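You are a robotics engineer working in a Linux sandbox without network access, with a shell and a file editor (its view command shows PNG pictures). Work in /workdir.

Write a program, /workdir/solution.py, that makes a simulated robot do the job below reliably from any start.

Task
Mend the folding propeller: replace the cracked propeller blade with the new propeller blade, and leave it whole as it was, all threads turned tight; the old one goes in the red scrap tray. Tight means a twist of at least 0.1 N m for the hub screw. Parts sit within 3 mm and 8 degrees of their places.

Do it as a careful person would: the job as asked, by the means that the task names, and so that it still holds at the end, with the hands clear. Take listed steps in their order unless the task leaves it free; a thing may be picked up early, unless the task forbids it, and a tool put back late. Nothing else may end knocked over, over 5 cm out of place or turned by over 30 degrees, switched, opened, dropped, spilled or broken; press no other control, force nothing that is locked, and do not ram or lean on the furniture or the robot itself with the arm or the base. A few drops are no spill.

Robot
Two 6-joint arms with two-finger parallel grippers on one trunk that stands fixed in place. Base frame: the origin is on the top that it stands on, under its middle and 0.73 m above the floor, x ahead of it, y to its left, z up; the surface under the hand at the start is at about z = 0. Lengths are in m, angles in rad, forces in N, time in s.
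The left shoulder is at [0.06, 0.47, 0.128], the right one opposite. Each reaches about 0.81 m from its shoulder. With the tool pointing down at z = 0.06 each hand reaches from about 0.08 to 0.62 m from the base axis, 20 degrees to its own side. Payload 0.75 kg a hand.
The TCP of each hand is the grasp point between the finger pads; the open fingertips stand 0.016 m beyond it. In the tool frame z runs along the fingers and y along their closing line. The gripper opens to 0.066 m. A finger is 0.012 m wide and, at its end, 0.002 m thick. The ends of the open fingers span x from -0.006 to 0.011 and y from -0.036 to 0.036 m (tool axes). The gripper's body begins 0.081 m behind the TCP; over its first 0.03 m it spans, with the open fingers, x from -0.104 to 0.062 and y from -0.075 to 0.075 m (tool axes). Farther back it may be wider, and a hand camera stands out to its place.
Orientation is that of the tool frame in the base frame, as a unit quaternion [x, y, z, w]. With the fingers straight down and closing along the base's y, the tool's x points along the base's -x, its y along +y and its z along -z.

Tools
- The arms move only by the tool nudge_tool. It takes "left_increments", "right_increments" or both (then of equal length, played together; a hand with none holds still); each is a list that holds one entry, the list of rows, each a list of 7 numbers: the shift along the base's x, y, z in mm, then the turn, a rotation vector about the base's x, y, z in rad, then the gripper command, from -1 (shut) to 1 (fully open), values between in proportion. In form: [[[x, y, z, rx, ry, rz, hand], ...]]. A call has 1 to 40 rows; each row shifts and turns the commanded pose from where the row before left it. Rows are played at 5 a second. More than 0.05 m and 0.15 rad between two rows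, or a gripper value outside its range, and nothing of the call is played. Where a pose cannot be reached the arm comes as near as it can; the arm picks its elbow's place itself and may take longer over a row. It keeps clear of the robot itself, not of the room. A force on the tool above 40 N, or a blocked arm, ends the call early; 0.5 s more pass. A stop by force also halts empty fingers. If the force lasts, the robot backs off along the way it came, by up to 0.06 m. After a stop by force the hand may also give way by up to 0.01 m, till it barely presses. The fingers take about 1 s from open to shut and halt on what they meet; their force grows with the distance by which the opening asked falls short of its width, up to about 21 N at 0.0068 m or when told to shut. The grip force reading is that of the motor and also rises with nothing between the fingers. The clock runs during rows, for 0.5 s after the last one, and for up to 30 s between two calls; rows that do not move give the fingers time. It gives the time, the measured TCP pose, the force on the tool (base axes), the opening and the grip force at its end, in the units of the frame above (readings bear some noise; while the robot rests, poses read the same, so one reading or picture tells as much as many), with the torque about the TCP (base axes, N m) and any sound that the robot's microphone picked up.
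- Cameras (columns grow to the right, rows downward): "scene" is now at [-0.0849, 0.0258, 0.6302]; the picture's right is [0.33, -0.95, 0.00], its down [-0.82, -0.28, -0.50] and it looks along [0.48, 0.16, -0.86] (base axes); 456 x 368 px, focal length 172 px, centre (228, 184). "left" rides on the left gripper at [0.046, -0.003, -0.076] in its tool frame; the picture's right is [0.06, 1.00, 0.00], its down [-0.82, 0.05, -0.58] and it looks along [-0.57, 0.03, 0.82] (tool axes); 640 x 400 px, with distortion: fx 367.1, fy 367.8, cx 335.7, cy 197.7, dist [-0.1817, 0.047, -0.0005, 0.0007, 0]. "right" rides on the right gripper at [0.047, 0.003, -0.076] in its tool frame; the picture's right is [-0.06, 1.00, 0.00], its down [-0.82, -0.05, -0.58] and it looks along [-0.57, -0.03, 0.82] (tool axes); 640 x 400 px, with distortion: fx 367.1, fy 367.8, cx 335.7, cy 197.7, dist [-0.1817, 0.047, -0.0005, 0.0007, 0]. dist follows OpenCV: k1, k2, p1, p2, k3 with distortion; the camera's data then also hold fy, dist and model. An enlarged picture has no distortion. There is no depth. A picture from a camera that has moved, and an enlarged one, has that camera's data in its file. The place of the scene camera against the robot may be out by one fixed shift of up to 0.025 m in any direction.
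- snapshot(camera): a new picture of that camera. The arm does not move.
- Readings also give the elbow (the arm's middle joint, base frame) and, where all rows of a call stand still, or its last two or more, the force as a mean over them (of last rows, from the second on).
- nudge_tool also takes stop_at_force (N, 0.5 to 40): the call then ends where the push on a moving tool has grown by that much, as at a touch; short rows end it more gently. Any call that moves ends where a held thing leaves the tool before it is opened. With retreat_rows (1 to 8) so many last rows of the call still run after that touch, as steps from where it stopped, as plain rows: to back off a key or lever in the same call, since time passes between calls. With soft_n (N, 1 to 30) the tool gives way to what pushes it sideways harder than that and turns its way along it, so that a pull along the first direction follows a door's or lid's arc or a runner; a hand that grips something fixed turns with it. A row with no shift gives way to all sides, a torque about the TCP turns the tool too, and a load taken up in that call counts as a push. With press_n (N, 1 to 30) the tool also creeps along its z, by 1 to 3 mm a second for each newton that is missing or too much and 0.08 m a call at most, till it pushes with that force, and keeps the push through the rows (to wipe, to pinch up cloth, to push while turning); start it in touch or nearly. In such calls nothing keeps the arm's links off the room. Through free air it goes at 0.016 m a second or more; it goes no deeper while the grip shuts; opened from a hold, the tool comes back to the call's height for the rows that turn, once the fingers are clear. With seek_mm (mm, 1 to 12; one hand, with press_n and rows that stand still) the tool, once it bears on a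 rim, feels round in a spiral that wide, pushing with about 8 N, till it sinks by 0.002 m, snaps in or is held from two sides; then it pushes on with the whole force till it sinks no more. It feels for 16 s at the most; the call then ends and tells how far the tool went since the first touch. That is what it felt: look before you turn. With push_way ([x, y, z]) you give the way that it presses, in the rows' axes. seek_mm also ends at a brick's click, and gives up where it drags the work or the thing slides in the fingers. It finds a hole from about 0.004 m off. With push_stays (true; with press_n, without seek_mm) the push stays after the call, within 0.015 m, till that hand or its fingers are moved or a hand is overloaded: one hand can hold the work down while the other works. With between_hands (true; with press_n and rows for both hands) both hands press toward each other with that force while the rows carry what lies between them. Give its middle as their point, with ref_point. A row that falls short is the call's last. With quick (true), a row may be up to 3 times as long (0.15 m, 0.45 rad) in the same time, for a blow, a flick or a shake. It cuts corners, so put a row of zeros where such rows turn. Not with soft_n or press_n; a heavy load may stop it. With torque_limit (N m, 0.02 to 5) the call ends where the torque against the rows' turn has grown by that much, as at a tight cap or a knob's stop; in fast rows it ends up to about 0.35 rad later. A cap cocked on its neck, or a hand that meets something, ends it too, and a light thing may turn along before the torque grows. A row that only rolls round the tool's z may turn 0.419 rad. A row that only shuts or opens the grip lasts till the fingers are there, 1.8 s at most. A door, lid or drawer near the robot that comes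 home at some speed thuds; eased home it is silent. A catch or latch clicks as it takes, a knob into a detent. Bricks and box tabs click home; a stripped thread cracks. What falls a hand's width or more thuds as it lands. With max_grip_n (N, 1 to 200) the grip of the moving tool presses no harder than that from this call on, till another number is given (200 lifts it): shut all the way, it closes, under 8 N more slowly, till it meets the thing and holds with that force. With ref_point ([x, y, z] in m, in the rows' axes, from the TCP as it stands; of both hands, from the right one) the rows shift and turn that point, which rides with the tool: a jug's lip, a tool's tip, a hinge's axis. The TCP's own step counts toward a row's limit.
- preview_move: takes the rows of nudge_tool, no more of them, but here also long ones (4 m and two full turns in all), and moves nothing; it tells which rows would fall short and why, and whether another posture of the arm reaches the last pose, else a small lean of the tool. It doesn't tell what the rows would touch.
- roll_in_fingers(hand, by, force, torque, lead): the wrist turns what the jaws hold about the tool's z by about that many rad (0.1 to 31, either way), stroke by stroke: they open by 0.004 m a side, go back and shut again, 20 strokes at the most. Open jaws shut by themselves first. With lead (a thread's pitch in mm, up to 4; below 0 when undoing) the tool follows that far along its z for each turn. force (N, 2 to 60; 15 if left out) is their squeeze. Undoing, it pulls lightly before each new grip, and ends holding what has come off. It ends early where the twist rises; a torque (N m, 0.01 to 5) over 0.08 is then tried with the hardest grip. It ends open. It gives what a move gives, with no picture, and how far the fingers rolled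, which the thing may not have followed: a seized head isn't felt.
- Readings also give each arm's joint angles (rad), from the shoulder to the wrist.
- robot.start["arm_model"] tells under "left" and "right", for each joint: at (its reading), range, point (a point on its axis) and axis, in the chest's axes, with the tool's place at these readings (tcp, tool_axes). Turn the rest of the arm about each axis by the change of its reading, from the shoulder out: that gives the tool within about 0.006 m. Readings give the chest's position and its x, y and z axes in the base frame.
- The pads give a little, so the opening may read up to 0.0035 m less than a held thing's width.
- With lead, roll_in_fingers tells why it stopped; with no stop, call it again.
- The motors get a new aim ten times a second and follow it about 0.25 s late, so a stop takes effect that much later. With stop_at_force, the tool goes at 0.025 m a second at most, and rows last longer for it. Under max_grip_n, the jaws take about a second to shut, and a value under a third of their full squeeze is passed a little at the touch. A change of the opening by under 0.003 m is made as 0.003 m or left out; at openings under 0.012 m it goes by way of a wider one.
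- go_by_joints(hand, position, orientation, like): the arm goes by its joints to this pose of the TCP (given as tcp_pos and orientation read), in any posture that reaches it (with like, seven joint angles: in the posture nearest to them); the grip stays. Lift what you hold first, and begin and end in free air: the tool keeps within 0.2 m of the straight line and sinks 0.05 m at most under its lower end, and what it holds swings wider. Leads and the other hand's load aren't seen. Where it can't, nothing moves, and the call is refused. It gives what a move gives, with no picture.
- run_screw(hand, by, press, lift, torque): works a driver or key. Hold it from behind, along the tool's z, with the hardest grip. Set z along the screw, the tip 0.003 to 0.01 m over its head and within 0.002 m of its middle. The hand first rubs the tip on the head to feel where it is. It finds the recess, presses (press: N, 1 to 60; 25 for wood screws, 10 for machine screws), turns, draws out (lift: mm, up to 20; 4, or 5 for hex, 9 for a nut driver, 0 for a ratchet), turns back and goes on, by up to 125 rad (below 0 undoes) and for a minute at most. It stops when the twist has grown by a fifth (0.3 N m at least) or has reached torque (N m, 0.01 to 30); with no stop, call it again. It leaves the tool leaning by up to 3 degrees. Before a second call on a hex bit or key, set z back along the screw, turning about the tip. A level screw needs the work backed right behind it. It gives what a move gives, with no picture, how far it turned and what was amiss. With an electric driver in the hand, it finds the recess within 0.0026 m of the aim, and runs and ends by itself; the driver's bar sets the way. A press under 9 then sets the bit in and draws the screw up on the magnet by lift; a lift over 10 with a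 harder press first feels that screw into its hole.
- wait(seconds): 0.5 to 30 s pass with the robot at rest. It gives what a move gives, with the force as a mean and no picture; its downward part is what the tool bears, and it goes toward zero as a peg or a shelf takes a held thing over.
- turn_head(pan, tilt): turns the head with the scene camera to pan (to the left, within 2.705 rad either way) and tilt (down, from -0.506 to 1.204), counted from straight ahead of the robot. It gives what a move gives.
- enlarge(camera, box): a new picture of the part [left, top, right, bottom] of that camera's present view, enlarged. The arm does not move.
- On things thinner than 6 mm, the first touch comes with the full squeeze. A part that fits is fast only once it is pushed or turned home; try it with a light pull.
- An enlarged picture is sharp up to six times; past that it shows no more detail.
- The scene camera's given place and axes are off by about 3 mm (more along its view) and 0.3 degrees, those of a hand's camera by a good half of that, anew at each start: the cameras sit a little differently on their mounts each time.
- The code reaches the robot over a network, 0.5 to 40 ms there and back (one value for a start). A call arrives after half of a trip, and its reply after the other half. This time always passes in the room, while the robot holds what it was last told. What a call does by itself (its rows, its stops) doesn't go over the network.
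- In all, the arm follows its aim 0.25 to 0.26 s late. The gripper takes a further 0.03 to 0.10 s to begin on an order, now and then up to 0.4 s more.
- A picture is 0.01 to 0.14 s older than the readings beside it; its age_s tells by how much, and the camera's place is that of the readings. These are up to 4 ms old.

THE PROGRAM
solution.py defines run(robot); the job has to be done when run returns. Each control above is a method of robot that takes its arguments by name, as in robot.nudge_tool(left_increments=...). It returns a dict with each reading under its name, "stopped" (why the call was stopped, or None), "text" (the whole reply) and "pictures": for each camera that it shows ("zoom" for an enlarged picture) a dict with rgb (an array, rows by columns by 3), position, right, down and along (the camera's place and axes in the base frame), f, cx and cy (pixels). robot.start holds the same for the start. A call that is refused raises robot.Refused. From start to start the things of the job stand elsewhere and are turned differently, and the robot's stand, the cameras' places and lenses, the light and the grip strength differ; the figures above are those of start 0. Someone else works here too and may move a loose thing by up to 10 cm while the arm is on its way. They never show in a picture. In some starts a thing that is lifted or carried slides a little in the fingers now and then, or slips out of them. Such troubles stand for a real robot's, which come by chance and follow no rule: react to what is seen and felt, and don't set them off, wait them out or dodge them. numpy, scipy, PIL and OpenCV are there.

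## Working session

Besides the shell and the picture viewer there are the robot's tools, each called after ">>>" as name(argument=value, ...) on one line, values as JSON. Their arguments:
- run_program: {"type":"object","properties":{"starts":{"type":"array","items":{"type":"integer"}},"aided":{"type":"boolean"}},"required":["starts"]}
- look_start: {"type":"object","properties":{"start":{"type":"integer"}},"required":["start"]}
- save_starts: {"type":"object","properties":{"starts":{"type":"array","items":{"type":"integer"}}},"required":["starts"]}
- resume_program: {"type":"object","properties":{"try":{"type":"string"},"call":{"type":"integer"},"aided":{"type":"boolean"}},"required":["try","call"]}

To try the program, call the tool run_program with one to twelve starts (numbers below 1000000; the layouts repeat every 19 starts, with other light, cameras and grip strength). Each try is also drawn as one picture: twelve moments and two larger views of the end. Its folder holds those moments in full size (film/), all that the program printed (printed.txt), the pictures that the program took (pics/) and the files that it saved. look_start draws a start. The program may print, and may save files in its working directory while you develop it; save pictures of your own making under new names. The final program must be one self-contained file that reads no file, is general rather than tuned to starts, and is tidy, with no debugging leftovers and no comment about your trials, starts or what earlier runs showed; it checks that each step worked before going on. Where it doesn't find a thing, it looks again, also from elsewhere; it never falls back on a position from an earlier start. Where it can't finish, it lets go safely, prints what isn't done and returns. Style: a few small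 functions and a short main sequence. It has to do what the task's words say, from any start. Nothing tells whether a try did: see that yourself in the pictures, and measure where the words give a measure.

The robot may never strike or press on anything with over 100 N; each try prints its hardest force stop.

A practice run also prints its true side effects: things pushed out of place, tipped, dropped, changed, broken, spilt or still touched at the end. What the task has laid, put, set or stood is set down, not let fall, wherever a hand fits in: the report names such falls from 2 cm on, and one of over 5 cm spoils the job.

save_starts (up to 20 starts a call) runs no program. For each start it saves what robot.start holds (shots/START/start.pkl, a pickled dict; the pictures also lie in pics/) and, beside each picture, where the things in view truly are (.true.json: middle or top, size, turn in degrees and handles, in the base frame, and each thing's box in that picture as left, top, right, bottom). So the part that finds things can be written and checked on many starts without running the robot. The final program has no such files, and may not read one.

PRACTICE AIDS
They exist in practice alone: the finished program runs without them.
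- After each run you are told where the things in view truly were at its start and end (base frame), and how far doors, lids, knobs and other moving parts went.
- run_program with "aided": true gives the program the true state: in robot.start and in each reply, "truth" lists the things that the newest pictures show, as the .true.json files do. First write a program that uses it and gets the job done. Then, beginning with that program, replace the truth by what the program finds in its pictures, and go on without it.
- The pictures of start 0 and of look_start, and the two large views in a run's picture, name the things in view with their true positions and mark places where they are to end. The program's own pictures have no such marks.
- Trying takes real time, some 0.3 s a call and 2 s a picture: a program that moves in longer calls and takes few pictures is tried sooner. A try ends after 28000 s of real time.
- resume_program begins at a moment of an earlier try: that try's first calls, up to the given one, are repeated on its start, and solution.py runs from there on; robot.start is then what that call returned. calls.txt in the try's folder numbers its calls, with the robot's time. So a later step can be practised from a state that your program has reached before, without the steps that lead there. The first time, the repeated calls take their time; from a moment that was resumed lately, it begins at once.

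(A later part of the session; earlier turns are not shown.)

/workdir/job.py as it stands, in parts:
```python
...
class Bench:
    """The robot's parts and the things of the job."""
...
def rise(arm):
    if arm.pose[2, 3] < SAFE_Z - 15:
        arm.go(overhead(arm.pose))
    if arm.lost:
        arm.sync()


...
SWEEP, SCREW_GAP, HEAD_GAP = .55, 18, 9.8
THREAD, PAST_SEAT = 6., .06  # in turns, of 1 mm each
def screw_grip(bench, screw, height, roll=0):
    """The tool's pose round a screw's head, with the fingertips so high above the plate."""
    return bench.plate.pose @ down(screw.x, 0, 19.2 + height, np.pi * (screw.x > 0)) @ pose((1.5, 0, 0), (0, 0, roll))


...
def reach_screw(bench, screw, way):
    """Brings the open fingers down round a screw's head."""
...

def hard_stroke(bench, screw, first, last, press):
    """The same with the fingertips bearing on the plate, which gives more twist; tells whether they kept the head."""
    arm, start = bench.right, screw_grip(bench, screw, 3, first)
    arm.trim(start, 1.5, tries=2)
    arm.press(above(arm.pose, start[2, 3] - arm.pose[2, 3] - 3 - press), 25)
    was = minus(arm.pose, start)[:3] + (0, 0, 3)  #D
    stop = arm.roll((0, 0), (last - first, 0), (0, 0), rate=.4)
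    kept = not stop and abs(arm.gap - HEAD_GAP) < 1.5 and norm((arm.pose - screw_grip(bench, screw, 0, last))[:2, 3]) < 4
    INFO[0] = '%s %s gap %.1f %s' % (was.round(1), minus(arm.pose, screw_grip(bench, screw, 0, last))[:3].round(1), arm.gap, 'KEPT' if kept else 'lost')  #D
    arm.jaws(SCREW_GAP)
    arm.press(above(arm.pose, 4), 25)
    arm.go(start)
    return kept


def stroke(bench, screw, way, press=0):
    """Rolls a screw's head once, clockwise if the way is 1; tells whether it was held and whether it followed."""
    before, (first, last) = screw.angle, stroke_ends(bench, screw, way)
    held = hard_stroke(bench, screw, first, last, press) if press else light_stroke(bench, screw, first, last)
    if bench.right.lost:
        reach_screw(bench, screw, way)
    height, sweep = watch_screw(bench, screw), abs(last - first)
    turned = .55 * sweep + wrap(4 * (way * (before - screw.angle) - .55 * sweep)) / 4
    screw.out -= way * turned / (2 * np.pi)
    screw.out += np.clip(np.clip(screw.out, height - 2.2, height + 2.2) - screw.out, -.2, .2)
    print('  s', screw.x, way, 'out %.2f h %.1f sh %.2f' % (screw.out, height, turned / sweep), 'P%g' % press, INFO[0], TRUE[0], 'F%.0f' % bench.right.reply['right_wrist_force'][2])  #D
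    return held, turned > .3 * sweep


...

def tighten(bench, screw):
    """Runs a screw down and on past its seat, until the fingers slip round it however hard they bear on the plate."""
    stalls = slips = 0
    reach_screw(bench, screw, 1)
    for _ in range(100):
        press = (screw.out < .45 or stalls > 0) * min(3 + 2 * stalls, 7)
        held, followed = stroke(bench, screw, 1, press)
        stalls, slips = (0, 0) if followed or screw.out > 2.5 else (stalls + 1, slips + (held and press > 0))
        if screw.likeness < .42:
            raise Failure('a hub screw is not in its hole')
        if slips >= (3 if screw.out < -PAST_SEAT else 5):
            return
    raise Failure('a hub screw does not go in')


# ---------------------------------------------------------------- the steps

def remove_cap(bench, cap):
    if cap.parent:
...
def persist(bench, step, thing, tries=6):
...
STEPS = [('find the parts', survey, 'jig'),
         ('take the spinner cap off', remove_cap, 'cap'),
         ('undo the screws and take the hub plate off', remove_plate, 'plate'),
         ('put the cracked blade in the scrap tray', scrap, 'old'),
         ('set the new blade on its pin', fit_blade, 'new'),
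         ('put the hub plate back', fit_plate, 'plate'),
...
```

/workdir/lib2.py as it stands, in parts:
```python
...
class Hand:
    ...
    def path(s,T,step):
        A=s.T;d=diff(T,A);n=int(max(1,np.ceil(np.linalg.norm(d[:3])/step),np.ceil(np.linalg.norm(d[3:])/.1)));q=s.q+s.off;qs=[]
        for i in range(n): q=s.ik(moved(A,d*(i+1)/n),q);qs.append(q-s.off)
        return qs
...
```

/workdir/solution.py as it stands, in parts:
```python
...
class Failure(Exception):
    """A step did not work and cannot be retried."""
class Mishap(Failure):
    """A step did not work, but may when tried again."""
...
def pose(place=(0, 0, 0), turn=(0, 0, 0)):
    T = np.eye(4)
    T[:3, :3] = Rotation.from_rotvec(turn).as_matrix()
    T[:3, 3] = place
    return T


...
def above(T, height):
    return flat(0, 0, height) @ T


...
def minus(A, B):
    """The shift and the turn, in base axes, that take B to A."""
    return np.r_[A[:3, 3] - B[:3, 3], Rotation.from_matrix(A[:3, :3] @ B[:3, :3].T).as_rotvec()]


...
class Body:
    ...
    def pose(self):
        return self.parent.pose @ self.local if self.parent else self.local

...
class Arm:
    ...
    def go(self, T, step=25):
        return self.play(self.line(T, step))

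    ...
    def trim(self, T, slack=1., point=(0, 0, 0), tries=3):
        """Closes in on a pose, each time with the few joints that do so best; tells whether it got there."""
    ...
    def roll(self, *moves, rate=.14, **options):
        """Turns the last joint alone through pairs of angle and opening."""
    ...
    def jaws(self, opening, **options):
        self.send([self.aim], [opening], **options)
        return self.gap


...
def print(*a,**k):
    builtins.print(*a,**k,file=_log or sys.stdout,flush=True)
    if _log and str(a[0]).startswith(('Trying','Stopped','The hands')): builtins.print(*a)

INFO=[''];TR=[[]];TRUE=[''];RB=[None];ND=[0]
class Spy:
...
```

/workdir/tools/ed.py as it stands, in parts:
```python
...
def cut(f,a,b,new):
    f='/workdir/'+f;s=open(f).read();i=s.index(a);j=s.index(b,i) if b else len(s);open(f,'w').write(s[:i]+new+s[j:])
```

```bash
cd /workdir; cp job.py job_v9a.py; cat > /tmp/p.py <<'EOF'
import sys; sys.path.insert(0,'/workdir/tools')
from ed import *
f='/workdir/job.py'
cut(f,'def hard_stroke(','def stroke(bench','''def hard_stroke(bench, screw, first, last, press):
    """The same with the head deeper in the fingers and their tips on the plate; tells whether they shut on the head."""
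    arm, start = bench.right, screw_grip(bench, screw, 3, first) @ pose((-1.3, 0, 0))
    arm.trim(start, 1.5, tries=2)
    arm.press(above(arm.pose, start[2, 3] - arm.pose[2, 3] - 3 - press), 25)
    was = minus(arm.pose, start)[:3] + (0, 0, 3)  #D
    held = abs(arm.jaws(0) - HEAD_GAP) < 1.5
    g0 = arm.gap  #D
    if held:
        arm.roll((last - first, 0), (0, 0), rate=.4)
    INFO[0] = '%s %s gap %.1f %.1f' % (was.round(1), minus(arm.pose, screw_grip(bench, screw, 0, last))[:3].round(1), g0, arm.gap)  #D
    arm.jaws(SCREW_GAP)
    arm.press(above(arm.pose, 4), 25)
    arm.go(start)
    return held


''')
cut(f,'def tighten(bench','# ---------------------------------------------------------------- the steps','''def tighten(bench, screw):
    """Runs a screw down and on past its seat, until the fingers slip round it however hard they bear on the plate."""
    stalls = slips = 0
    reach_screw(bench, screw, 1)
    for _ in range(100):
        press = (screw.out < .45 or stalls > 0) * min(3 + 2 * stalls, 7)
        held, followed = stroke(bench, screw, 1, press)
        stalls, slips = (0, 0) if followed or screw.out > 2.5 else (stalls + 1, slips + (held and press > 0))
        if screw.likeness < .42:
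            raise Failure('a hub screw is not in its hole')
        if slips >= (3 if screw.out < -PAST_SEAT else 7):
            return
        if stalls > 11:
            raise Mishap('the fingers get no hold of a hub screw')
    raise Failure('a hub screw does not go in')


''')
EOF
python /tmp/p.py; cat tools/ed.py; sed -n '/^def hard_stroke/,/^def undo/p' job.py | head -50
cat > e_tight.py <<'EOF'
def main(robot):
    robot=Spy(robot);b=Bench(robot);rng=np.random.default_rng(int(abs(robot.start['left_tcp_pos'][0])*1e4))
    for _,step,part in STEPS[:2]: persist(b,step,getattr(b,part))
    b.right.jaws(0);print('GRIP',b.right.reply['right_gripper_force'])
    for s in b.screws:
        reach_screw(b,s,-1);stalls=0;goal=rng.uniform(.4,.7)
        for _ in range(12):
            if s.out>goal: break
            stiff = s.out < .15 or stalls > 0 and s.out < 2
            stalls = 0 if stroke(b, s, -1, stiff * min(3 + 2 * stalls, 9))[1] else stalls + 1
    for s in b.screws:
        tighten(b,s);print('PAST',s.x,'%.0f'%(-360*s.out))
    rise(b.right)
EOF
cp e_tight.py e.py; ./mk; python -c "import ast;ast.parse(open('solution.py').read())"
```

```text
def sub(f,a,b,n=1):
    f='/workdir/'+f;s=open(f).read();assert s.count(a)>=1,(f,a);open(f,'w').write(s.replace(a,b) if n==0 else s.replace(a,b,n))
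def cut(f,a,b,new):
    f='/workdir/'+f;s=open(f).read();i=s.index(a);j=s.index(b,i) if b else len(s);open(f,'w').write(s[:i]+new+s[j:])
def hard_stroke(bench, screw, first, last, press):
    """The same with the fingertips bearing on the plate, which gives more twist; tells whether they kept the head."""
    arm, start = bench.right, screw_grip(bench, screw, 3, first)
    arm.trim(start, 1.5, tries=2)
    arm.press(above(arm.pose, start[2, 3] - arm.pose[2, 3] - 3 - press), 25)
    was = minus(arm.pose, start)[:3] + (0, 0, 3)  #D
    stop = arm.roll((0, 0), (last - first, 0), (0, 0), rate=.4)
    kept = not stop and abs(arm.gap - HEAD_GAP) < 1.5 and norm((arm.pose - screw_grip(bench, screw, 0, last))[:2, 3]) < 4
    INFO[0] = '%s %s gap %.1f %s' % (was.round(1), minus(arm.pose, screw_grip(bench, screw, 0, last))[:3].round(1), arm.gap, 'KEPT' if kept else 'lost')  #D
    arm.jaws(SCREW_GAP)
    arm.press(above(arm.pose, 4), 25)
    arm.go(start)
    return kept


def stroke(bench, screw, way, press=0):
    """Rolls a screw's head once, clockwise if the way is 1; tells whether it was held and whether it followed."""
    before, (first, last) = screw.angle, stroke_ends(bench, screw, way)
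    held = hard_stroke(bench, screw, first, last, press) if press else light_stroke(bench, screw, first, last)
    if bench.right.lost:
        reach_screw(bench, screw, way)
    height, sweep = watch_screw(bench, screw), abs(last - first)
    turned = .55 * sweep + wrap(4 * (way * (before - screw.angle) - .55 * sweep)) / 4
    screw.out -= way * turned / (2 * np.pi)
    screw.out += np.clip(np.clip(screw.out, height - 2.2, height + 2.2) - screw.out, -.2, .2)
    print('  s', screw.x, way, 'out %.2f h %.1f sh %.2f' % (screw.out, height, turned / sweep), 'P%g' % press, INFO[0], TRUE[0], 'F%.0f' % bench.right.reply['right_wrist_force'][2])  #D
    return held, turned > .3 * sweep


def undo(bench, screw):Traceback (most recent call last):
  File "/tmp/p.py", line 4, in <module>
    cut(f,'def hard_stroke(','def stroke(bench','''def hard_stroke(bench, screw, first, last, press):
    ~~~^^^^^^^^^^^^^^^^^^^^^^^^^^^^^^^^^^^^^^^^^^^^^^^^^^^^^^^^^^^^^^^^^^^^^^^^^^^^^^^^^^^^^^^^^^^^^^
        """The same with the head deeper in the fingers and their tips on the plate; tells whether they shut on the head."""
        ^^^^^^^^^^^^^^^^^^^^^^^^^^^^^^^^^^^^^^^^^^^^^^^^^^^^^^^^^^^^^^^^^^^^^^^^^^^^^^^^^^^^^^^^^^^^^^^^^^^^^^^^^^^^^^^^^^^^
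    ...<14 lines>...
    
    
    ''')
    ^^^^
  File "/workdir/tools/ed.py", line 4, in cut
    f='/workdir/'+f;s=open(f).read();i=s.index(a);j=s.index(b,i) if b else len(s);open(f,'w').write(s[:i]+new+s[j:])
                      ~~~~^^^
FileNotFoundError: [Errno 2] No such file or directory: '/workdir//workdir/job.py'
```

```bash
cd /workdir; sed -i "s#f='/workdir/job.py'#f='job.py'#" /tmp/p.py; python /tmp/p.py && ./mk && python -c "import ast;ast.parse(open('solution.py').read())" && sed -n '/^def hard_stroke/,/^def stroke(/p' job.py
```

```text
def hard_stroke(bench, screw, first, last, press):
    """The same with the head deeper in the fingers and their tips on the plate; tells whether they shut on the head."""
    arm, start = bench.right, screw_grip(bench, screw, 3, first) @ pose((-1.3, 0, 0))
    arm.trim(start, 1.5, tries=2)
    arm.press(above(arm.pose, start[2, 3] - arm.pose[2, 3] - 3 - press), 25)
    was = minus(arm.pose, start)[:3] + (0, 0, 3)  #D
    held = abs(arm.jaws(0) - HEAD_GAP) < 1.5
    g0 = arm.gap  #D
    if held:
        arm.roll((last - first, 0), (0, 0), rate=.4)
    INFO[0] = '%s %s gap %.1f %.1f' % (was.round(1), minus(arm.pose, screw_grip(bench, screw, 0, last))[:3].round(1), g0, arm.gap)  #D
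    arm.jaws(SCREW_GAP)
    arm.press(above(arm.pose, 4), 25)
    arm.go(start)
    return held


def stroke(bench, screw, way, press=0):
```

>>> run_program(starts=[112,117,119,122], aided=true)

```text
start 112: the program ran to its end; ended at 413 s after 358 calls; force stops 0; side effects: none; picture: runs/108_start112/film.png
truly, at the start (base frame, m): propeller blade middle [0.305, -0.004, 0.067], turned 90.0 degrees; propeller blade middle [0.061, 0.107, 0.005], turned 178.0 degrees; hub plate middle [0.305, -0.1, 0.08], turned -90.0 degrees; spinner cap middle [0.305, -0.1, 0.094], turned -90.0 degrees; cracked propeller blade middle [0.305, -0.196, 0.067], turned -90.0 degrees; scrap top [0.42, 0.12, 0.004], turned -90.0 degrees; red scrap tray middle [0.42, 0.12, 0.011], turned -90.0 degrees; screw block middle [0.408, -0.122, 0.004], turned -104.0 degrees; cross screwdriver middle [0.142, -0.205, 0.015], turned 65.0 degrees; propeller leaflet middle [0.58, -0.067, 0.133], turned -90.0 degrees; camera lens middle [0.41, 0.355, 0.015], turned -90.0 degrees; gimbal yoke middle [0.57, -0.43, 0.033], turned -92.0 degrees; lens cap middle [0.225, 0.355, 0.006], turned -90.0 degrees; large silver thumb nut middle [0.225, 0.43, 0.007], turned -90.0 degrees
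truly, at the end (base frame, m): propeller blade middle [0.306, -0.004, 0.067], turned 89.0 degrees; propeller blade middle [0.061, 0.107, 0.005], turned 178.0 degrees; hub plate middle [0.305, -0.099, 0.08], turned -87.0 degrees; hub screw middle [0.305, -0.082, 0.073], turned 175.0 degrees; spinner cap middle [0.43, -0.38, 0.018], turned -89.0 degrees; cracked propeller blade middle [0.304, -0.196, 0.067], turned -90.0 degrees; scrap top [0.42, 0.12, 0.004], turned -90.0 degrees; screw block middle [0.408, -0.122, 0.004], turned -104.0 degrees; lens cap middle [0.225, 0.355, 0.006], turned -90.0 degrees; camera lens middle [0.41, 0.355, 0.015], turned -90.0 degrees; large silver thumb nut middle [0.225, 0.43, 0.007], turned -90.0 degrees; cross screwdriver middle [0.142, -0.205, 0.015], turned 65.0 degrees; survey camera middle [0.41, 0.465, 0.022], turned -90.0 degrees; red scrap tray middle [0.42, 0.12, 0.011], turned -90.0 degrees; propeller leaflet middle [0.58, -0.067, 0.133], turned -90.0 degrees; pan motor middle [0.225, 0.505, 0.01], turned -90.0 degrees

start 117: the program ran to its end; ended at 418 s after 361 calls; force stops 0; side effects: none; picture: runs/108_start117/film.png
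truly, at the start (base frame, m): propeller blade middle [0.255, 0.046, 0.067], turned 90.0 degrees; propeller blade middle [0.19, 0.233, 0.005], turned -125.0 degrees; spinner cap middle [0.255, -0.05, 0.094], turned -90.0 degrees; cracked propeller blade middle [0.255, -0.146, 0.067], turned -90.0 degrees; scrap top [0.347, 0.028, 0.004], turned -89.0 degrees; screw block middle [0.347, -0.211, 0.004], turned -62.0 degrees; red scrap tray middle [0.347, 0.028, 0.011], turned -89.0 degrees; propeller leaflet middle [0.519, 0.015, 0.133], turned -92.0 degrees; gimbal yoke middle [0.52, -0.38, 0.033], turned -92.0 degrees; cross screwdriver middle [0.115, -0.156, 0.015], turned 61.0 degrees; camera lens middle [0.36, 0.405, 0.015], turned -90.0 degrees; lens cap middle [0.175, 0.405, 0.006], turned -90.0 degrees
truly, at the end (base frame, m): propeller blade middle [0.255, 0.046, 0.067], turned 90.0 degrees; propeller blade middle [0.19, 0.233, 0.005], turned -125.0 degrees; hub plate middle [0.255, -0.049, 0.08], turned -88.0 degrees; hub screw middle [0.255, -0.032, 0.073], turned -174.0 degrees; spinner cap middle [0.407, -0.299, 0.018], turned -90.0 degrees; cracked propeller blade middle [0.255, -0.146, 0.067], turned -90.0 degrees; scrap top [0.347, 0.028, 0.004], turned -89.0 degrees; red scrap tray middle [0.347, 0.028, 0.011], turned -89.0 degrees; camera lens middle [0.36, 0.405, 0.015], turned -90.0 degrees; cross screwdriver middle [0.115, -0.156, 0.015], turned 61.0 degrees; screw block middle [0.347, -0.211, 0.004], turned -62.0 degrees; lens cap middle [0.175, 0.405, 0.006], turned -90.0 degrees; propeller leaflet middle [0.519, 0.015, 0.133], turned -92.0 degrees; survey camera middle [0.36, 0.515, 0.022], turned -90.0 degrees; large silver thumb nut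 middle [0.175, 0.48, 0.007], turned -90.0 degrees; pan motor middle [0.175, 0.555, 0.01], turned -90.0 degrees

start 119: the program ran to its end; ended at 418 s after 359 calls; force stops 0; side effects: none; picture: runs/108_start119/film.png
truly, at the start (base frame, m): propeller blade middle [0.305, 0.046, 0.067], turned 90.0 degrees; propeller blade middle [0.061, 0.144, 0.005], turned 33.0 degrees; hub plate middle [0.305, -0.05, 0.08], turned -90.0 degrees; spinner cap middle [0.305, -0.05, 0.094], turned -90.0 degrees; cracked propeller blade middle [0.305, -0.146, 0.067], turned -90.0 degrees; scrap top [0.42, 0.17, 0.004], turned -90.0 degrees; screw block middle [0.403, -0.201, 0.004], turned -113.0 degrees; cross screwdriver middle [0.134, -0.133, 0.015], turned 118.0 degrees; red scrap tray middle [0.42, 0.17, 0.011], turned -90.0 degrees; propeller leaflet middle [0.594, -0.028, 0.133], turned -90.0 degrees; gimbal yoke middle [0.57, -0.38, 0.033], turned -92.0 degrees; lens cap middle [0.225, 0.405, 0.006], turned -90.0 degrees; camera lens middle [0.41, 0.405, 0.015], turned -90.0 degrees
truly, at the end (base frame, m): propeller blade middle [0.305, 0.046, 0.067], turned 90.0 degrees; propeller blade middle [0.061, 0.144, 0.005], turned 33.0 degrees; hub plate middle [0.305, -0.05, 0.08], turned -88.0 degrees; hub screw middle [0.305, -0.032, 0.073], turned -141.0 degrees; hub screw middle [0.305, -0.068, 0.073], turned -155.0 degrees; spinner cap middle [0.422, -0.345, 0.018], turned -90.0 degrees; cracked propeller blade middle [0.305, -0.146, 0.067], turned -90.0 degrees; scrap top [0.42, 0.17, 0.004], turned -90.0 degrees; lens cap middle [0.225, 0.405, 0.006], turned -90.0 degrees; camera lens middle [0.41, 0.405, 0.015], turned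 -90.0 degrees; cross screwdriver middle [0.134, -0.133, 0.015], turned 118.0 degrees; screw block middle [0.403, -0.201, 0.004], turned -113.0 degrees; large silver thumb nut middle [0.225, 0.48, 0.007], turned -90.0 degrees; red scrap tray middle [0.42, 0.17, 0.011], turned -90.0 degrees; propeller leaflet middle [0.594, -0.028, 0.133], turned -90.0 degrees; survey camera middle [0.41, 0.515, 0.022], turned -90.0 degrees

start 122: the program ran to its end; ended at 394 s after 331 calls; force stops 0; side effects: none; picture: runs/108_start122/film.png
truly, at the start (base frame, m): propeller blade middle [0.355, 0.046, 0.067], turned 90.0 degrees; propeller blade middle [0.191, 0.049, 0.005], turned -26.0 degrees; hub plate middle [0.355, -0.05, 0.08], turned -90.0 degrees; spinner cap middle [0.355, -0.05, 0.094], turned -90.0 degrees; cracked propeller blade middle [0.355, -0.146, 0.067], turned -90.0 degrees; scrap top [0.47, 0.17, 0.004], turned -90.0 degrees; cross screwdriver middle [0.165, -0.235, 0.015], turned 67.0 degrees; red scrap tray middle [0.47, 0.17, 0.011], turned -90.0 degrees; screw block middle [0.462, -0.112, 0.004], turned -117.0 degrees; lens cap middle [0.275, 0.405, 0.006], turned -90.0 degrees; camera lens middle [0.46, 0.405, 0.015], turned -90.0 degrees; propeller leaflet middle [0.63, -0.029, 0.133], turned -93.0 degrees; large silver thumb nut middle [0.275, 0.48, 0.007], turned -90.0 degrees; gimbal yoke middle [0.62, -0.38, 0.033], turned -92.0 degrees
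truly, at the end (base frame, m): propeller blade middle [0.355, 0.046, 0.067], turned 90.0 degrees; propeller blade middle [0.191, 0.049, 0.005], turned -26.0 degrees; hub plate middle [0.355, -0.049, 0.08], turned -92.0 degrees; hub screw middle [0.355, -0.032, 0.073], turned -175.0 degrees; hub screw middle [0.355, -0.068, 0.073], turned -176.0 degrees; spinner cap middle [0.419, -0.352, 0.018], turned -90.0 degrees; cracked propeller blade middle [0.354, -0.146, 0.067], turned -90.0 degrees; scrap top [0.47, 0.17, 0.004], turned -90.0 degrees; screw block middle [0.462, -0.112, 0.004], turned -117.0 degrees; lens cap middle [0.275, 0.405, 0.006], turned -90.0 degrees; large silver thumb nut middle [0.275, 0.48, 0.007], turned -90.0 degrees; camera lens middle [0.46, 0.405, 0.015], turned -90.0 degrees; red scrap tray middle [0.47, 0.17, 0.011], turned -90.0 degrees; propeller leaflet middle [0.63, -0.029, 0.133], turned -93.0 degrees; pan motor middle [0.275, 0.555, 0.01], turned -90.0 degrees; survey camera middle [0.46, 0.515, 0.022], turned -90.0 degrees
```

```bash
cd /workdir; for s in 112 117 119 122; do echo == $s; W=130 ./lg 108 $s '^  s |^PAST|^GRIP|!!' | grep -v ' P0 ' | cut -c1-125; done
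```

```text
== 112
 !! right t51.7 pop
GRIP 26.0
 s -18 -1 out 0.18 h 0.1 sh 1.02 P3 [ 0.3 -0.1 -0.4] [ 0.2 1.5 -0.4] gap 9.5 9.5 T z0 -27 e0 y0.0 w0.12 L0.64 F1
 s 18 -1 out 0.15 h 0.1 sh 1.01 P3 [0.8 1.4 0.1] [-0.9 0.5 0.7] gap 9.1 9.5 T z0 -37 e-0 y-0.3 w0.21 L0.68 F-2
 s 18 -1 out 0.29 h 1.3 sh 0.98 P3 [1.1 0.8 0.5] [-0.2 -1.3 -0.1] gap 9.5 9.5 T z0 15 e-1 y-0.6 w0.19 L0.66 F0
 s -18 1 out 0.14 h -0.6 sh 0.98 P3 [0. 0.3 0.6] [-0.9 1.6 0.6] gap 9.5 9.5 T z0 -39 e1 y0.5 w0.23 L0.83 F-1
 s -18 1 out -0.04 h -0.9 sh 1.01 P3 [-0.1 -0.4 0.4] [-0.6 1.4 0.4] gap 9.5 9.5 T z0 -102 e-0 y0.5 w0.23 L0.83 F-0
 s -18 1 out -0.16 h -0.9 sh 0.72 P3 [0.5 0.4 0.5] [-0.9 1.3 -0. ] gap 9.9 9.5 T z0 -148 e0 y0.6 w0.17 L0.83 F-2
 s -18 1 out -0.23 h -0.9 sh 0.35 P3 [0.3 0.7 0.3] [-0.5 1.5 1.1] gap 9.5 9.1 T z0 -167 e-3 y0.6 w0.18 L0.83 F0
 s -18 1 out -0.25 h -0.8 sh 0.13 P3 [0.3 0.7 0.3] [-0.7 1.6 0.3] gap 9.5 9.5 T z0 -177 e-1 y0.5 w0.20 L0.84 F-3
 s -18 1 out -0.27 h -0.8 sh 0.10 P5 [0.8 1.6 1. ] [-0.1 2.2 0.9] gap 9.5 9.1 T z0 177 e-2 y0.5 w0.21 L0.83 F0
 s -18 1 out -0.28 h -0.9 sh 0.05 P7 [ 0.2 0.7 -0. ] [0.1 1.7 0.6] gap 9.5 9.1 T z0 173 e-1 y0.6 w0.22 L0.83 F-3
PAST -18 99
 s 18 1 out 0.24 h 1.5 sh 1.13 P3 [ 0.8 1.3 -0.2] [ 0.4 -0.4 -0.2] gap 9.5 9.5 T z0 -5 e-0 y0.7 w0.18 L0.63 F-1
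 s 18 1 out 0.09 h 1.3 sh 1.00 P3 [ 1.1 1.7 -0. ] [ 0.7 -1.1 -0.6] gap 9.5 9.5 T z0 -59 e1 y0.6 w0.19 L0.63 F-3
 !! right t336.0 stopped in row 1 (right hand): the held thing left the tool; the commanded pose is now the measured one 
 s 18 1 out 0.09 h 1.6 sh 0.03 P3 [ 1.2 1.7 -0.3] [-4. 4.3 -0.3] gap 8.7 0.0 T z0 -60 e-0 y0.5 w0.20 L0.66 F-2
 s 18 1 out -0.06 h 1.3 sh 1.01 P5 [1. 1.1 0.7] [1.6 1.6 1.1] gap 9.1 9.1 T z0 -114 e0 y0.5 w0.15 L0.63 F-2
 s 18 1 out -0.17 h 1.5 sh 0.75 P3 [0.6 1.2 1. ] [ 0.4 -0.1 1. ] gap 9.5 9.9 T z0 -154 e1 y0.5 w0.18 L0.66 F-2
 s 18 1 out -0.20 h 1.2 sh 0.22 P3 [0.6 0.7 0.5] [1.5 3. 1.1] gap 9.5 6.5 T z0 -163 e-2 y0.5 w0.15 L0.63 F0
 s 18 1 out -0.24 h 1.3 sh 0.27 P5 [1. 0.7 0.4] [1.5 1.3 0.5] gap 9.5 9.1 T z0 -176 e-3 y0.4 w0.16 L0.65 F-1
 s 18 1 out -0.27 h 1.2 sh 0.15 P7 [ 1.2 -0.1 -0.3] [ 0.4 -1.5 0.1] gap 9.5 9.5 T z0 175 e-2 y0.5 w0.17 L0.60 F1
PAST 18 96
== 117
 !! right t55.9 pop
GRIP 24.8
 s -18 -1 out 0.16 h 0.1 sh 0.94 P3 [0.8 0.1 0.4] [0.3 2.1 1.6] gap 9.1 9.0 T z0 -31 e0 y0.0 w0.14 L0.68 F-0
 s 18 -1 out 0.13 h -0.0 sh 1.05 P3 [0. 0.7 1.2] [-1.3 -0.5 1.2] gap 9.6 9.6 T z0 -44 e1 y0.0 w0.19 L0.63 F2
 s 18 -1 out 0.25 h 0.1 sh 0.93 P3 [-0.4 -0.3 1. ] [ 0. -1.2 1.1] gap 9.6 9.6 T z0 2 e-2 y-0.2 w0.19 L0.66 F1
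 s -18 1 out 0.16 h 1.2 sh 0.98 P3 [0.1 1.1 0.9] [-0.2 2.5 0.3] gap 9.8 9.8 T z0 -33 e-0 y-0.1 w0.23 L0.86 F-2
 s -18 1 out -0.02 h -0.9 sh 1.02 P3 [0.8 1.1 0.9] [-0.7 2.4 1. ] gap 9.4 9.4 T z0 -97 e-0 y0.5 w0.23 L0.83 F-5
 s -18 1 out -0.11 h -1.1 sh 0.54 P3 [0.6 0.9 0.4] [-0. 1.7 0.4] gap 9.4 9.6 T z0 -132 e1 y0.5 w0.22 L0.85 F0
 s -18 1 out -0.21 h -1.1 sh 0.56 P3 [-0.3 1.2 0.1] [-0.5 1.7 0.5] gap 9.4 9.8 T z0 -165 e-1 y0.6 w0.19 L0.83 F1
 s -18 1 out -0.23 h -0.9 sh 0.13 P3 [-0.1 1.2 0.9] [-0.4 2.1 0.3] gap 9.4 9.4 T z0 -172 e-2 y0.6 w0.20 L0.84 F-0
 s -18 1 out -0.24 h -1.1 sh 0.07 P5 [ 0.7 -0.2 0.5] [-0.3 1.9 0.9] gap 9.4 9.1 T z0 -176 e-2 y0.6 w0.21 L0.84 F2
 s -18 1 out -0.24 h -1.1 sh 0.01 P7 [ 0.4 -0.1 1. ] [-0.4 1.8 1.4] gap 9.1 9.0 T z0 -176 e-3 y0.7 w0.21 L0.83 F0
PAST -18 88
 s 18 1 out 0.23 h 1.6 sh 1.08 P3 [0.5 0.7 0.5] [1. 1.5 0.5] gap 9.1 9.0 T z0 -7 e-2 y0.6 w0.17 L0.67 F-3
 s 18 1 out 0.09 h 1.2 sh 1.08 P3 [0.2 0.8 0.4] [ 0.3 -0.5 -0.2] gap 9.8 9.8 T z0 -59 e-0 y0.6 w0.16 L0.69 F-1
 s 18 1 out -0.03 h 1.0 sh 0.94 P3 [0.2 1. 0.3] [1.1 0.5 0.7] gap 9.4 9.4 T z0 -102 e-1 y0.5 w0.17 L0.66 F0
 s 18 1 out -0.14 h 1.2 sh 0.84 P3 [0.3 0.2 0.6] [-0.2 -1.1 0. ] gap 9.8 9.4 T z0 -143 e1 y0.6 w0.19 L0.71 F-1
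 s 18 1 out -0.21 h 1.0 sh 0.52 P3 [0.1 0.9 0.7] [ 1. -0.1 0.1] gap 9.6 9.4 T z0 -165 e-1 y0.5 w0.15 L0.68 F1
 s 18 1 out -0.22 h 1.2 sh 0.11 P3 [-0. 0.1 -0. ] [1. 1.3 0.3] gap 9.4 9.0 T z0 -170 e-1 y0.4 w0.14 L0.71 F-3
 !! right t381.4 stopped in row 3 (right hand): the held thing left the tool; the commanded pose is now the measured one 
 s 18 1 out -0.23 h 1.2 sh 0.02 P5 [0.5 1.3 0.2] [-2.8 4.5 0.2] gap 9.0 0.0 T z0 -169 e-3 y0.5 w0.15 L0.69 F-2
 s 18 1 out -0.23 h 1.3 sh 0.07 P7 [0.1 0.3 0.6] [0.8 1.2 1.5] gap 9.4 8.2 T z0 -174 e-1 y0.5 w0.13 L0.72 F-1
PAST 18 84
== 119
 !! right t56.3 pop
GRIP 17.5
 s -18 -1 out 0.16 h 0.3 sh 0.90 P3 [0.7 0.4 0.7] [-0.2 2.5 0.7] gap 9.9 9.5 T z0 -32 e-1 y0.0 w0.13 L0.64 F1
 !! right t147.0 stopped in row 4 (right hand): the held thing left the tool; the commanded pose is now the measured one 
 s 18 -1 out 0.10 h -0.6 sh 0.67 P3 [1.4 2.3 0.3] [-4.2 4.9 0.3] gap 9.2 0.0 T z0 -57 e0 y0.2 w0.18 L0.58 F0
 s 18 -1 out 0.24 h -0.6 sh 0.99 P3 [0.5 1. 0.4] [-0.4 -0.2 0.4] gap 9.9 9.9 T z0 -6 e0 y0.2 w0.23 L0.61 F-5
 s -18 1 out 0.15 h -0.0 sh 1.05 P3 [0.2 0.4 0.7] [-1.3 1. 0.7] gap 9.9 9.9 T z0 -36 e1 y0.2 w0.21 L0.86 F-1
 s -18 1 out -0.03 h -0.8 sh 1.03 P3 [ 0. -0.2 -0.5] [-1. 1. 0.5] gap 9.5 9.5 T z0 -100 e-0 y0.4 w0.24 L0.84 F0
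 s -18 1 out -0.03 h -0.6 sh 0.00 P3 [ 0.1 -0.3 -0.3] [-0.9 1. -0.3] gap 9.9 9.5 T z0 -100 e-1 y0.3 w0.21 L0.86 F-1
 s -18 1 out -0.12 h -0.8 sh 0.48 P5 [ 0.7 1. -0.2] [-0.4 1.9 -0.3] gap 9.9 9.9 T z0 -133 e2 y0.4 w0.22 L0.86 F-0
 s -18 1 out -0.12 h -0.8 sh 0.02 P3 [1. 0.5 0.6] [-0.6 1.7 0.6] gap 9.2 9.2 T z0 -133 e1 y0.5 w0.22 L0.86 F-2
 s -18 1 out -0.16 h -0.6 sh 0.24 P5 [0.6 0.6 0.2] [-0.8 2.1 0.2] gap 9.9 9.9 T z0 -149 e1 y0.3 w0.19 L0.85 F-0
 s -18 1 out -0.19 h -0.6 sh 0.13 P7 [1.2 1.9 0.3] [-0.7 2.6 0.1] gap 9.9 9.9 T z0 -156 e-0 y0.5 w0.18 L0.85 F-0
PAST -18 68
 s 18 1 out 0.24 h 0.9 sh 0.98 P3 [0.9 0.8 0.1] [-0.3 -1.3 0.6] gap 9.9 9.9 T z0 -9 e3 y0.6 w0.14 L0.67 F-3
 s 18 1 out 0.09 h 0.7 sh 1.06 P3 [0.8 1.2 0.7] [ 0.5 -0.8 0.2] gap 9.9 9.9 T z0 -61 e0 y0.6 w0.16 L0.65 F-2
 s 18 1 out -0.05 h 0.7 sh 0.96 P3 [0.2 0.4 0.6] [ 0. -0.8 -0. ] gap 9.9 9.9 T z0 -112 e2 y0.7 w0.15 L0.65 F-2
 s 18 1 out -0.07 h 0.6 sh 0.17 P3 [0. 0.3 0.6] [ 0.4 -1.3 0.3] gap 9.9 9.9 T z0 -124 e5 y0.6 w0.16 L0.65 F0
 s 18 1 out -0.12 h 0.6 sh 0.34 P5 [ 0.5 -0. 0.6] [ 0.4 -1.3 0. ] gap 9.5 9.9 T z0 -137 e0 y0.6 w0.16 L0.68 F-3
 s 18 1 out -0.13 h 0.7 sh 0.09 P3 [0.9 0.4 0.6] [ 0. -0.4 0.1] gap 9.9 9.9 T z0 -140 e-1 y0.6 w0.15 L0.65 F1
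 s 18 1 out -0.12 h 0.6 sh -0.08 P5 [ 1. -0.6 0.4] [ 0.1 -0.8 0.4] gap 9.9 9.9 T z0 -140 e3 y0.6 w0.17 L0.66 F1
 s 18 1 out -0.14 h 0.6 sh 0.09 P7 [0.5 1.3 0.2] [ 0.5 1.5 -0.5] gap 9.5 9.2 T z0 -141 e-1 y0.7 w0.16 L0.64 F0
PAST 18 49
== 122
 !! right t56.2 pop
GRIP 20.3
 s -18 -1 out 0.18 h 0.3 sh 1.01 P3 [-0.3 0.7 -0.1] [ 0.2 1.9 -0.1] gap 9.5 9.5 T z0 -28 e1 y0.0 w0.17 L0.65 F-2
 s 18 -1 out 0.17 h 0.4 sh 1.00 P3 [0.5 1.1 1.3] [-0.9 -0.3 1.8] gap 9.5 9.5 T z0 -30 e0 y0.1 w0.21 L0.72 F-3
 s -18 1 out 0.18 h -0.6 sh 1.01 P3 [0.2 0. 0.2] [-0.2 1.6 0.4] gap 9.8 9.8 T z0 -25 e-1 y0.3 w0.23 L0.79 F-3
 s -18 1 out 0.00 h -0.9 sh 1.01 P3 [-0.8 1. 0.4] [-1.1 1.3 0.3] gap 9.8 9.5 T z0 -88 e-2 y0.5 w0.22 L0.79 F0
 s -18 1 out -0.13 h -0.9 sh 0.73 P3 [0.7 0.5 0.2] [-1.6 2.2 0.1] gap 9.5 9.5 T z0 -136 e0 y0.6 w0.21 L0.79 F1
 s -18 1 out -0.14 h -0.8 sh 0.07 P3 [0.5 1.1 0.6] [-0. 2.4 -0. ] gap 9.8 9.5 T z0 -142 e2 y0.5 w0.19 L0.78 F0
 s -18 1 out -0.20 h -0.9 sh 0.36 P5 [0.7 0.2 0.2] [-0.8 1.2 0. ] gap 9.5 9.8 T z0 -163 e0 y0.5 w0.19 L0.78 F-1
 s -18 1 out -0.21 h -0.9 sh 0.07 P3 [0.4 1. 0. ] [-0.1 2.5 0. ] gap 9.8 9.8 T z0 -166 e-1 y0.5 w0.20 L0.81 F-2
 s -18 1 out -0.23 h -1.1 sh 0.09 P5 [ 0. 0.1 -0.1] [-1.1 1. 0.3] gap 9.5 9.5 T z-1 -171 e-2 y0.4 w0.20 L0.79 F-1
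 s -18 1 out -0.24 h -1.1 sh 0.09 P7 [0.1 0. 0.2] [-1.8 0.7 0.4] gap 9.5 9.5 T z0 -176 e-2 y0.5 w0.21 L0.76 F-1
PAST -18 88
 s 18 1 out 0.12 h 1.3 sh 1.12 P3 [0.3 1.1 1.6] [1.5 0.4 0.7] gap 9.1 9.1 T z0 -49 e1 y0.5 w0.14 L0.64 F-2
 s 18 1 out -0.05 h 1.2 sh 0.98 P3 [-1. 0.1 0.1] [ 1.1 -1. 0.3] gap 9.5 9.8 T z0 -107 e-0 y0.4 w0.19 L0.66 F2
 s 18 1 out -0.04 h 1.2 sh -0.02 P3 [-0.3 -1.5 0.4] [ 0.9 -1.6 1. ] gap 9.8 9.8 T z0 -107 e1 y0.4 w0.17 L0.66 F1
 s 18 1 out -0.17 h 1.2 sh 0.77 P5 [ 0.2 -0.5 0.6] [ 0. -2.3 0. ] gap 9.8 9.5 T z0 -153 e0 y0.4 w0.15 L0.66 F2
 s 18 1 out -0.17 h 1.2 sh 0.01 P3 [-0.7 -1. -0. ] [ 1. -2.5 0.6] gap 9.8 9.5 T z0 -153 e-0 y0.5 w0.18 L0.64 F2
 s 18 1 out -0.22 h 1.2 sh 0.28 P5 [ 0.6 -0.8 1. ] [ 0.5 -1.7 0.5] gap 9.8 9.5 T z0 -170 e-0 y0.4 w0.17 L0.62 F2
 s 18 1 out -0.24 h 0.9 sh 0.11 P7 [-0.3 -0.2 0.7] [ 0.8 -0.6 0.4] gap 9.5 9.5 T z-1 -175 e-2 y0.5 w0.16 L0.65 F2
PAST 18 87
```

```bash
cd /workdir; for f in core models job; do cp $f.py ${f}_v9.py; done; cat fin; ./fin; wc solution.py; python - <<'EOF'
import ast,re,collections
s=open('/workdir/solution.py').read();t=ast.parse(s)
names=collections.Counter(re.findall(r'[A-Za-z_]\w*',s))
defs=set()
for n in ast.walk(t):
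    if isinstance(n,(ast.FunctionDef,ast.ClassDef)): defs.add(n.name)
    if isinstance(n,ast.Name) and isinstance(n.ctx,ast.Store): defs.add(n.id)
    if isinstance(n,ast.alias): defs.add(n.asname or n.name)
    if isinstance(n,ast.Attribute) and isinstance(n.ctx,ast.Store): defs.add(n.attr)
    if isinstance(n,ast.arg): defs.add(n.arg)
print('once:',[d for d in defs if names[d]==1])
# unused locals
for f in ast.walk(t):
    if isinstance(f,ast.FunctionDef):
        st={n.id for n in ast.walk(f) if isinstance(n,ast.Name) and isinstance(n.ctx,ast.Store)}|{a.arg for a in f.args.args}
        ld={n.id for n in ast.walk(f) if isinstance(n,ast.Name) and isinstance(n.ctx,ast.Load)}
        if st-ld-{'_','self'}: print(f.name,st-ld-{'_','self'})
import builtins
allst=defs|set(dir(builtins))|{n.name for n in ast.walk(t) if isinstance(n,ast.ExceptHandler) and n.name}
print('undefined:',{n.id for n in ast.walk(t) if isinstance(n,ast.Name) and n.id not in allst})
print('longest line',max(map(len,s.splitlines())))
print([l for l in s.splitlines() if 'print(' in l])
print([l.strip() for l in s.splitlines() if '#' in l])
print(sorted([(f.end_lineno-f.lineno+1,f.name) for f in ast.walk(t) if isinstance(f,ast.FunctionDef)])[::-1][:10])
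for k in ['rather_warm','rather_pale','mid_tone','not_slate','white','ground','not_orange','solid','not_blue',"'red'","'blue'","'light'","'dark'"]: print(k,s.count(k),end='; ')
EOF
```

```text
#!/bin/bash
cd /workdir; cat core.py models.py job.py | grep -v '  #D$' > solution.py
 1588  9351 73081 solution.py
once: ['run']
undefined: set()
longest line 134
["            print(f'Trying again: {mishap}')", "        print(f'The hands could not be cleared: {failure}')", "        print(f'Stopped, as {failure}. Not done: ' + '; '.join(name for name, _, _ in todo))"]
['# ---------------------------------------------------------------- geometry', '# ---------------------------------------------------------------- what is known of poses', '# ---------------------------------------------------------------- pictures', '# ---------------------------------------------------------------- arms', '# ---------------------------------------------------------------- the things: convex hulls, each with its kind of edge', '# Points of a thing and round it, with the colour that each group shows.', '# ---------------------------------------------------------------- the bench', '# ---------------------------------------------------------------- finding things', '# ---------------------------------------------------------------- choosing places and grips', '# ---------------------------------------------------------------- taking, putting down, fitting', '# ---------------------------------------------------------------- the screws', 'THREAD, PAST_SEAT = 6., .06  # in turns, of 1 mm each', '# ---------------------------------------------------------------- the steps']
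[(38, 'fit'), (32, 'mount'), (25, 'shift_on_edge'), (24, 'take'), (24, 'set_down'), (22, 'block_corners'), (18, 'survey'), (18, 'colours'), (17, 'orient_plate'), (17, 'find')]
rather_warm 2; rather_pale 2; mid_tone 5; not_slate 2; white 5; ground 2; not_orange 2; solid 2; not_blue 2; 'red' 3; 'blue' 2; 'light' 3; 'dark' 3; 
```

```bash
cd /workdir; : > e.py; ./mk; tail -5 solution.py
```

```text
    if p and k: return np.abs(apply(inv(flat(*k[0][:2],0,np.radians(k[0][3]))),(*p[0][:2],0))[:2]).round(1)
def dump_side(v,t,ang,roll,seen):
    tr=[(a['centre'],a['yaw'],a['tilt']) for a in TR[0] if a['name']=='propeller blade' and norm(np.array(a['centre'])*1e3-middle_of(t))<45]
    v=pack(v);v['image']=cv2.imencode('.png',v['image'])[1];v['clear']=cv2.imencode('.png',v['clear'])[1];ND[0]+=1
    pickle.dump(dict(view=v,pose=t.pose,truth=tr,ang=ang),open('s%03d.pkl'%ND[0],'wb'));print('SIDE',ang,bool(seen),'%.1f'%np.degrees(roll),[a[2] for a in tr])
```

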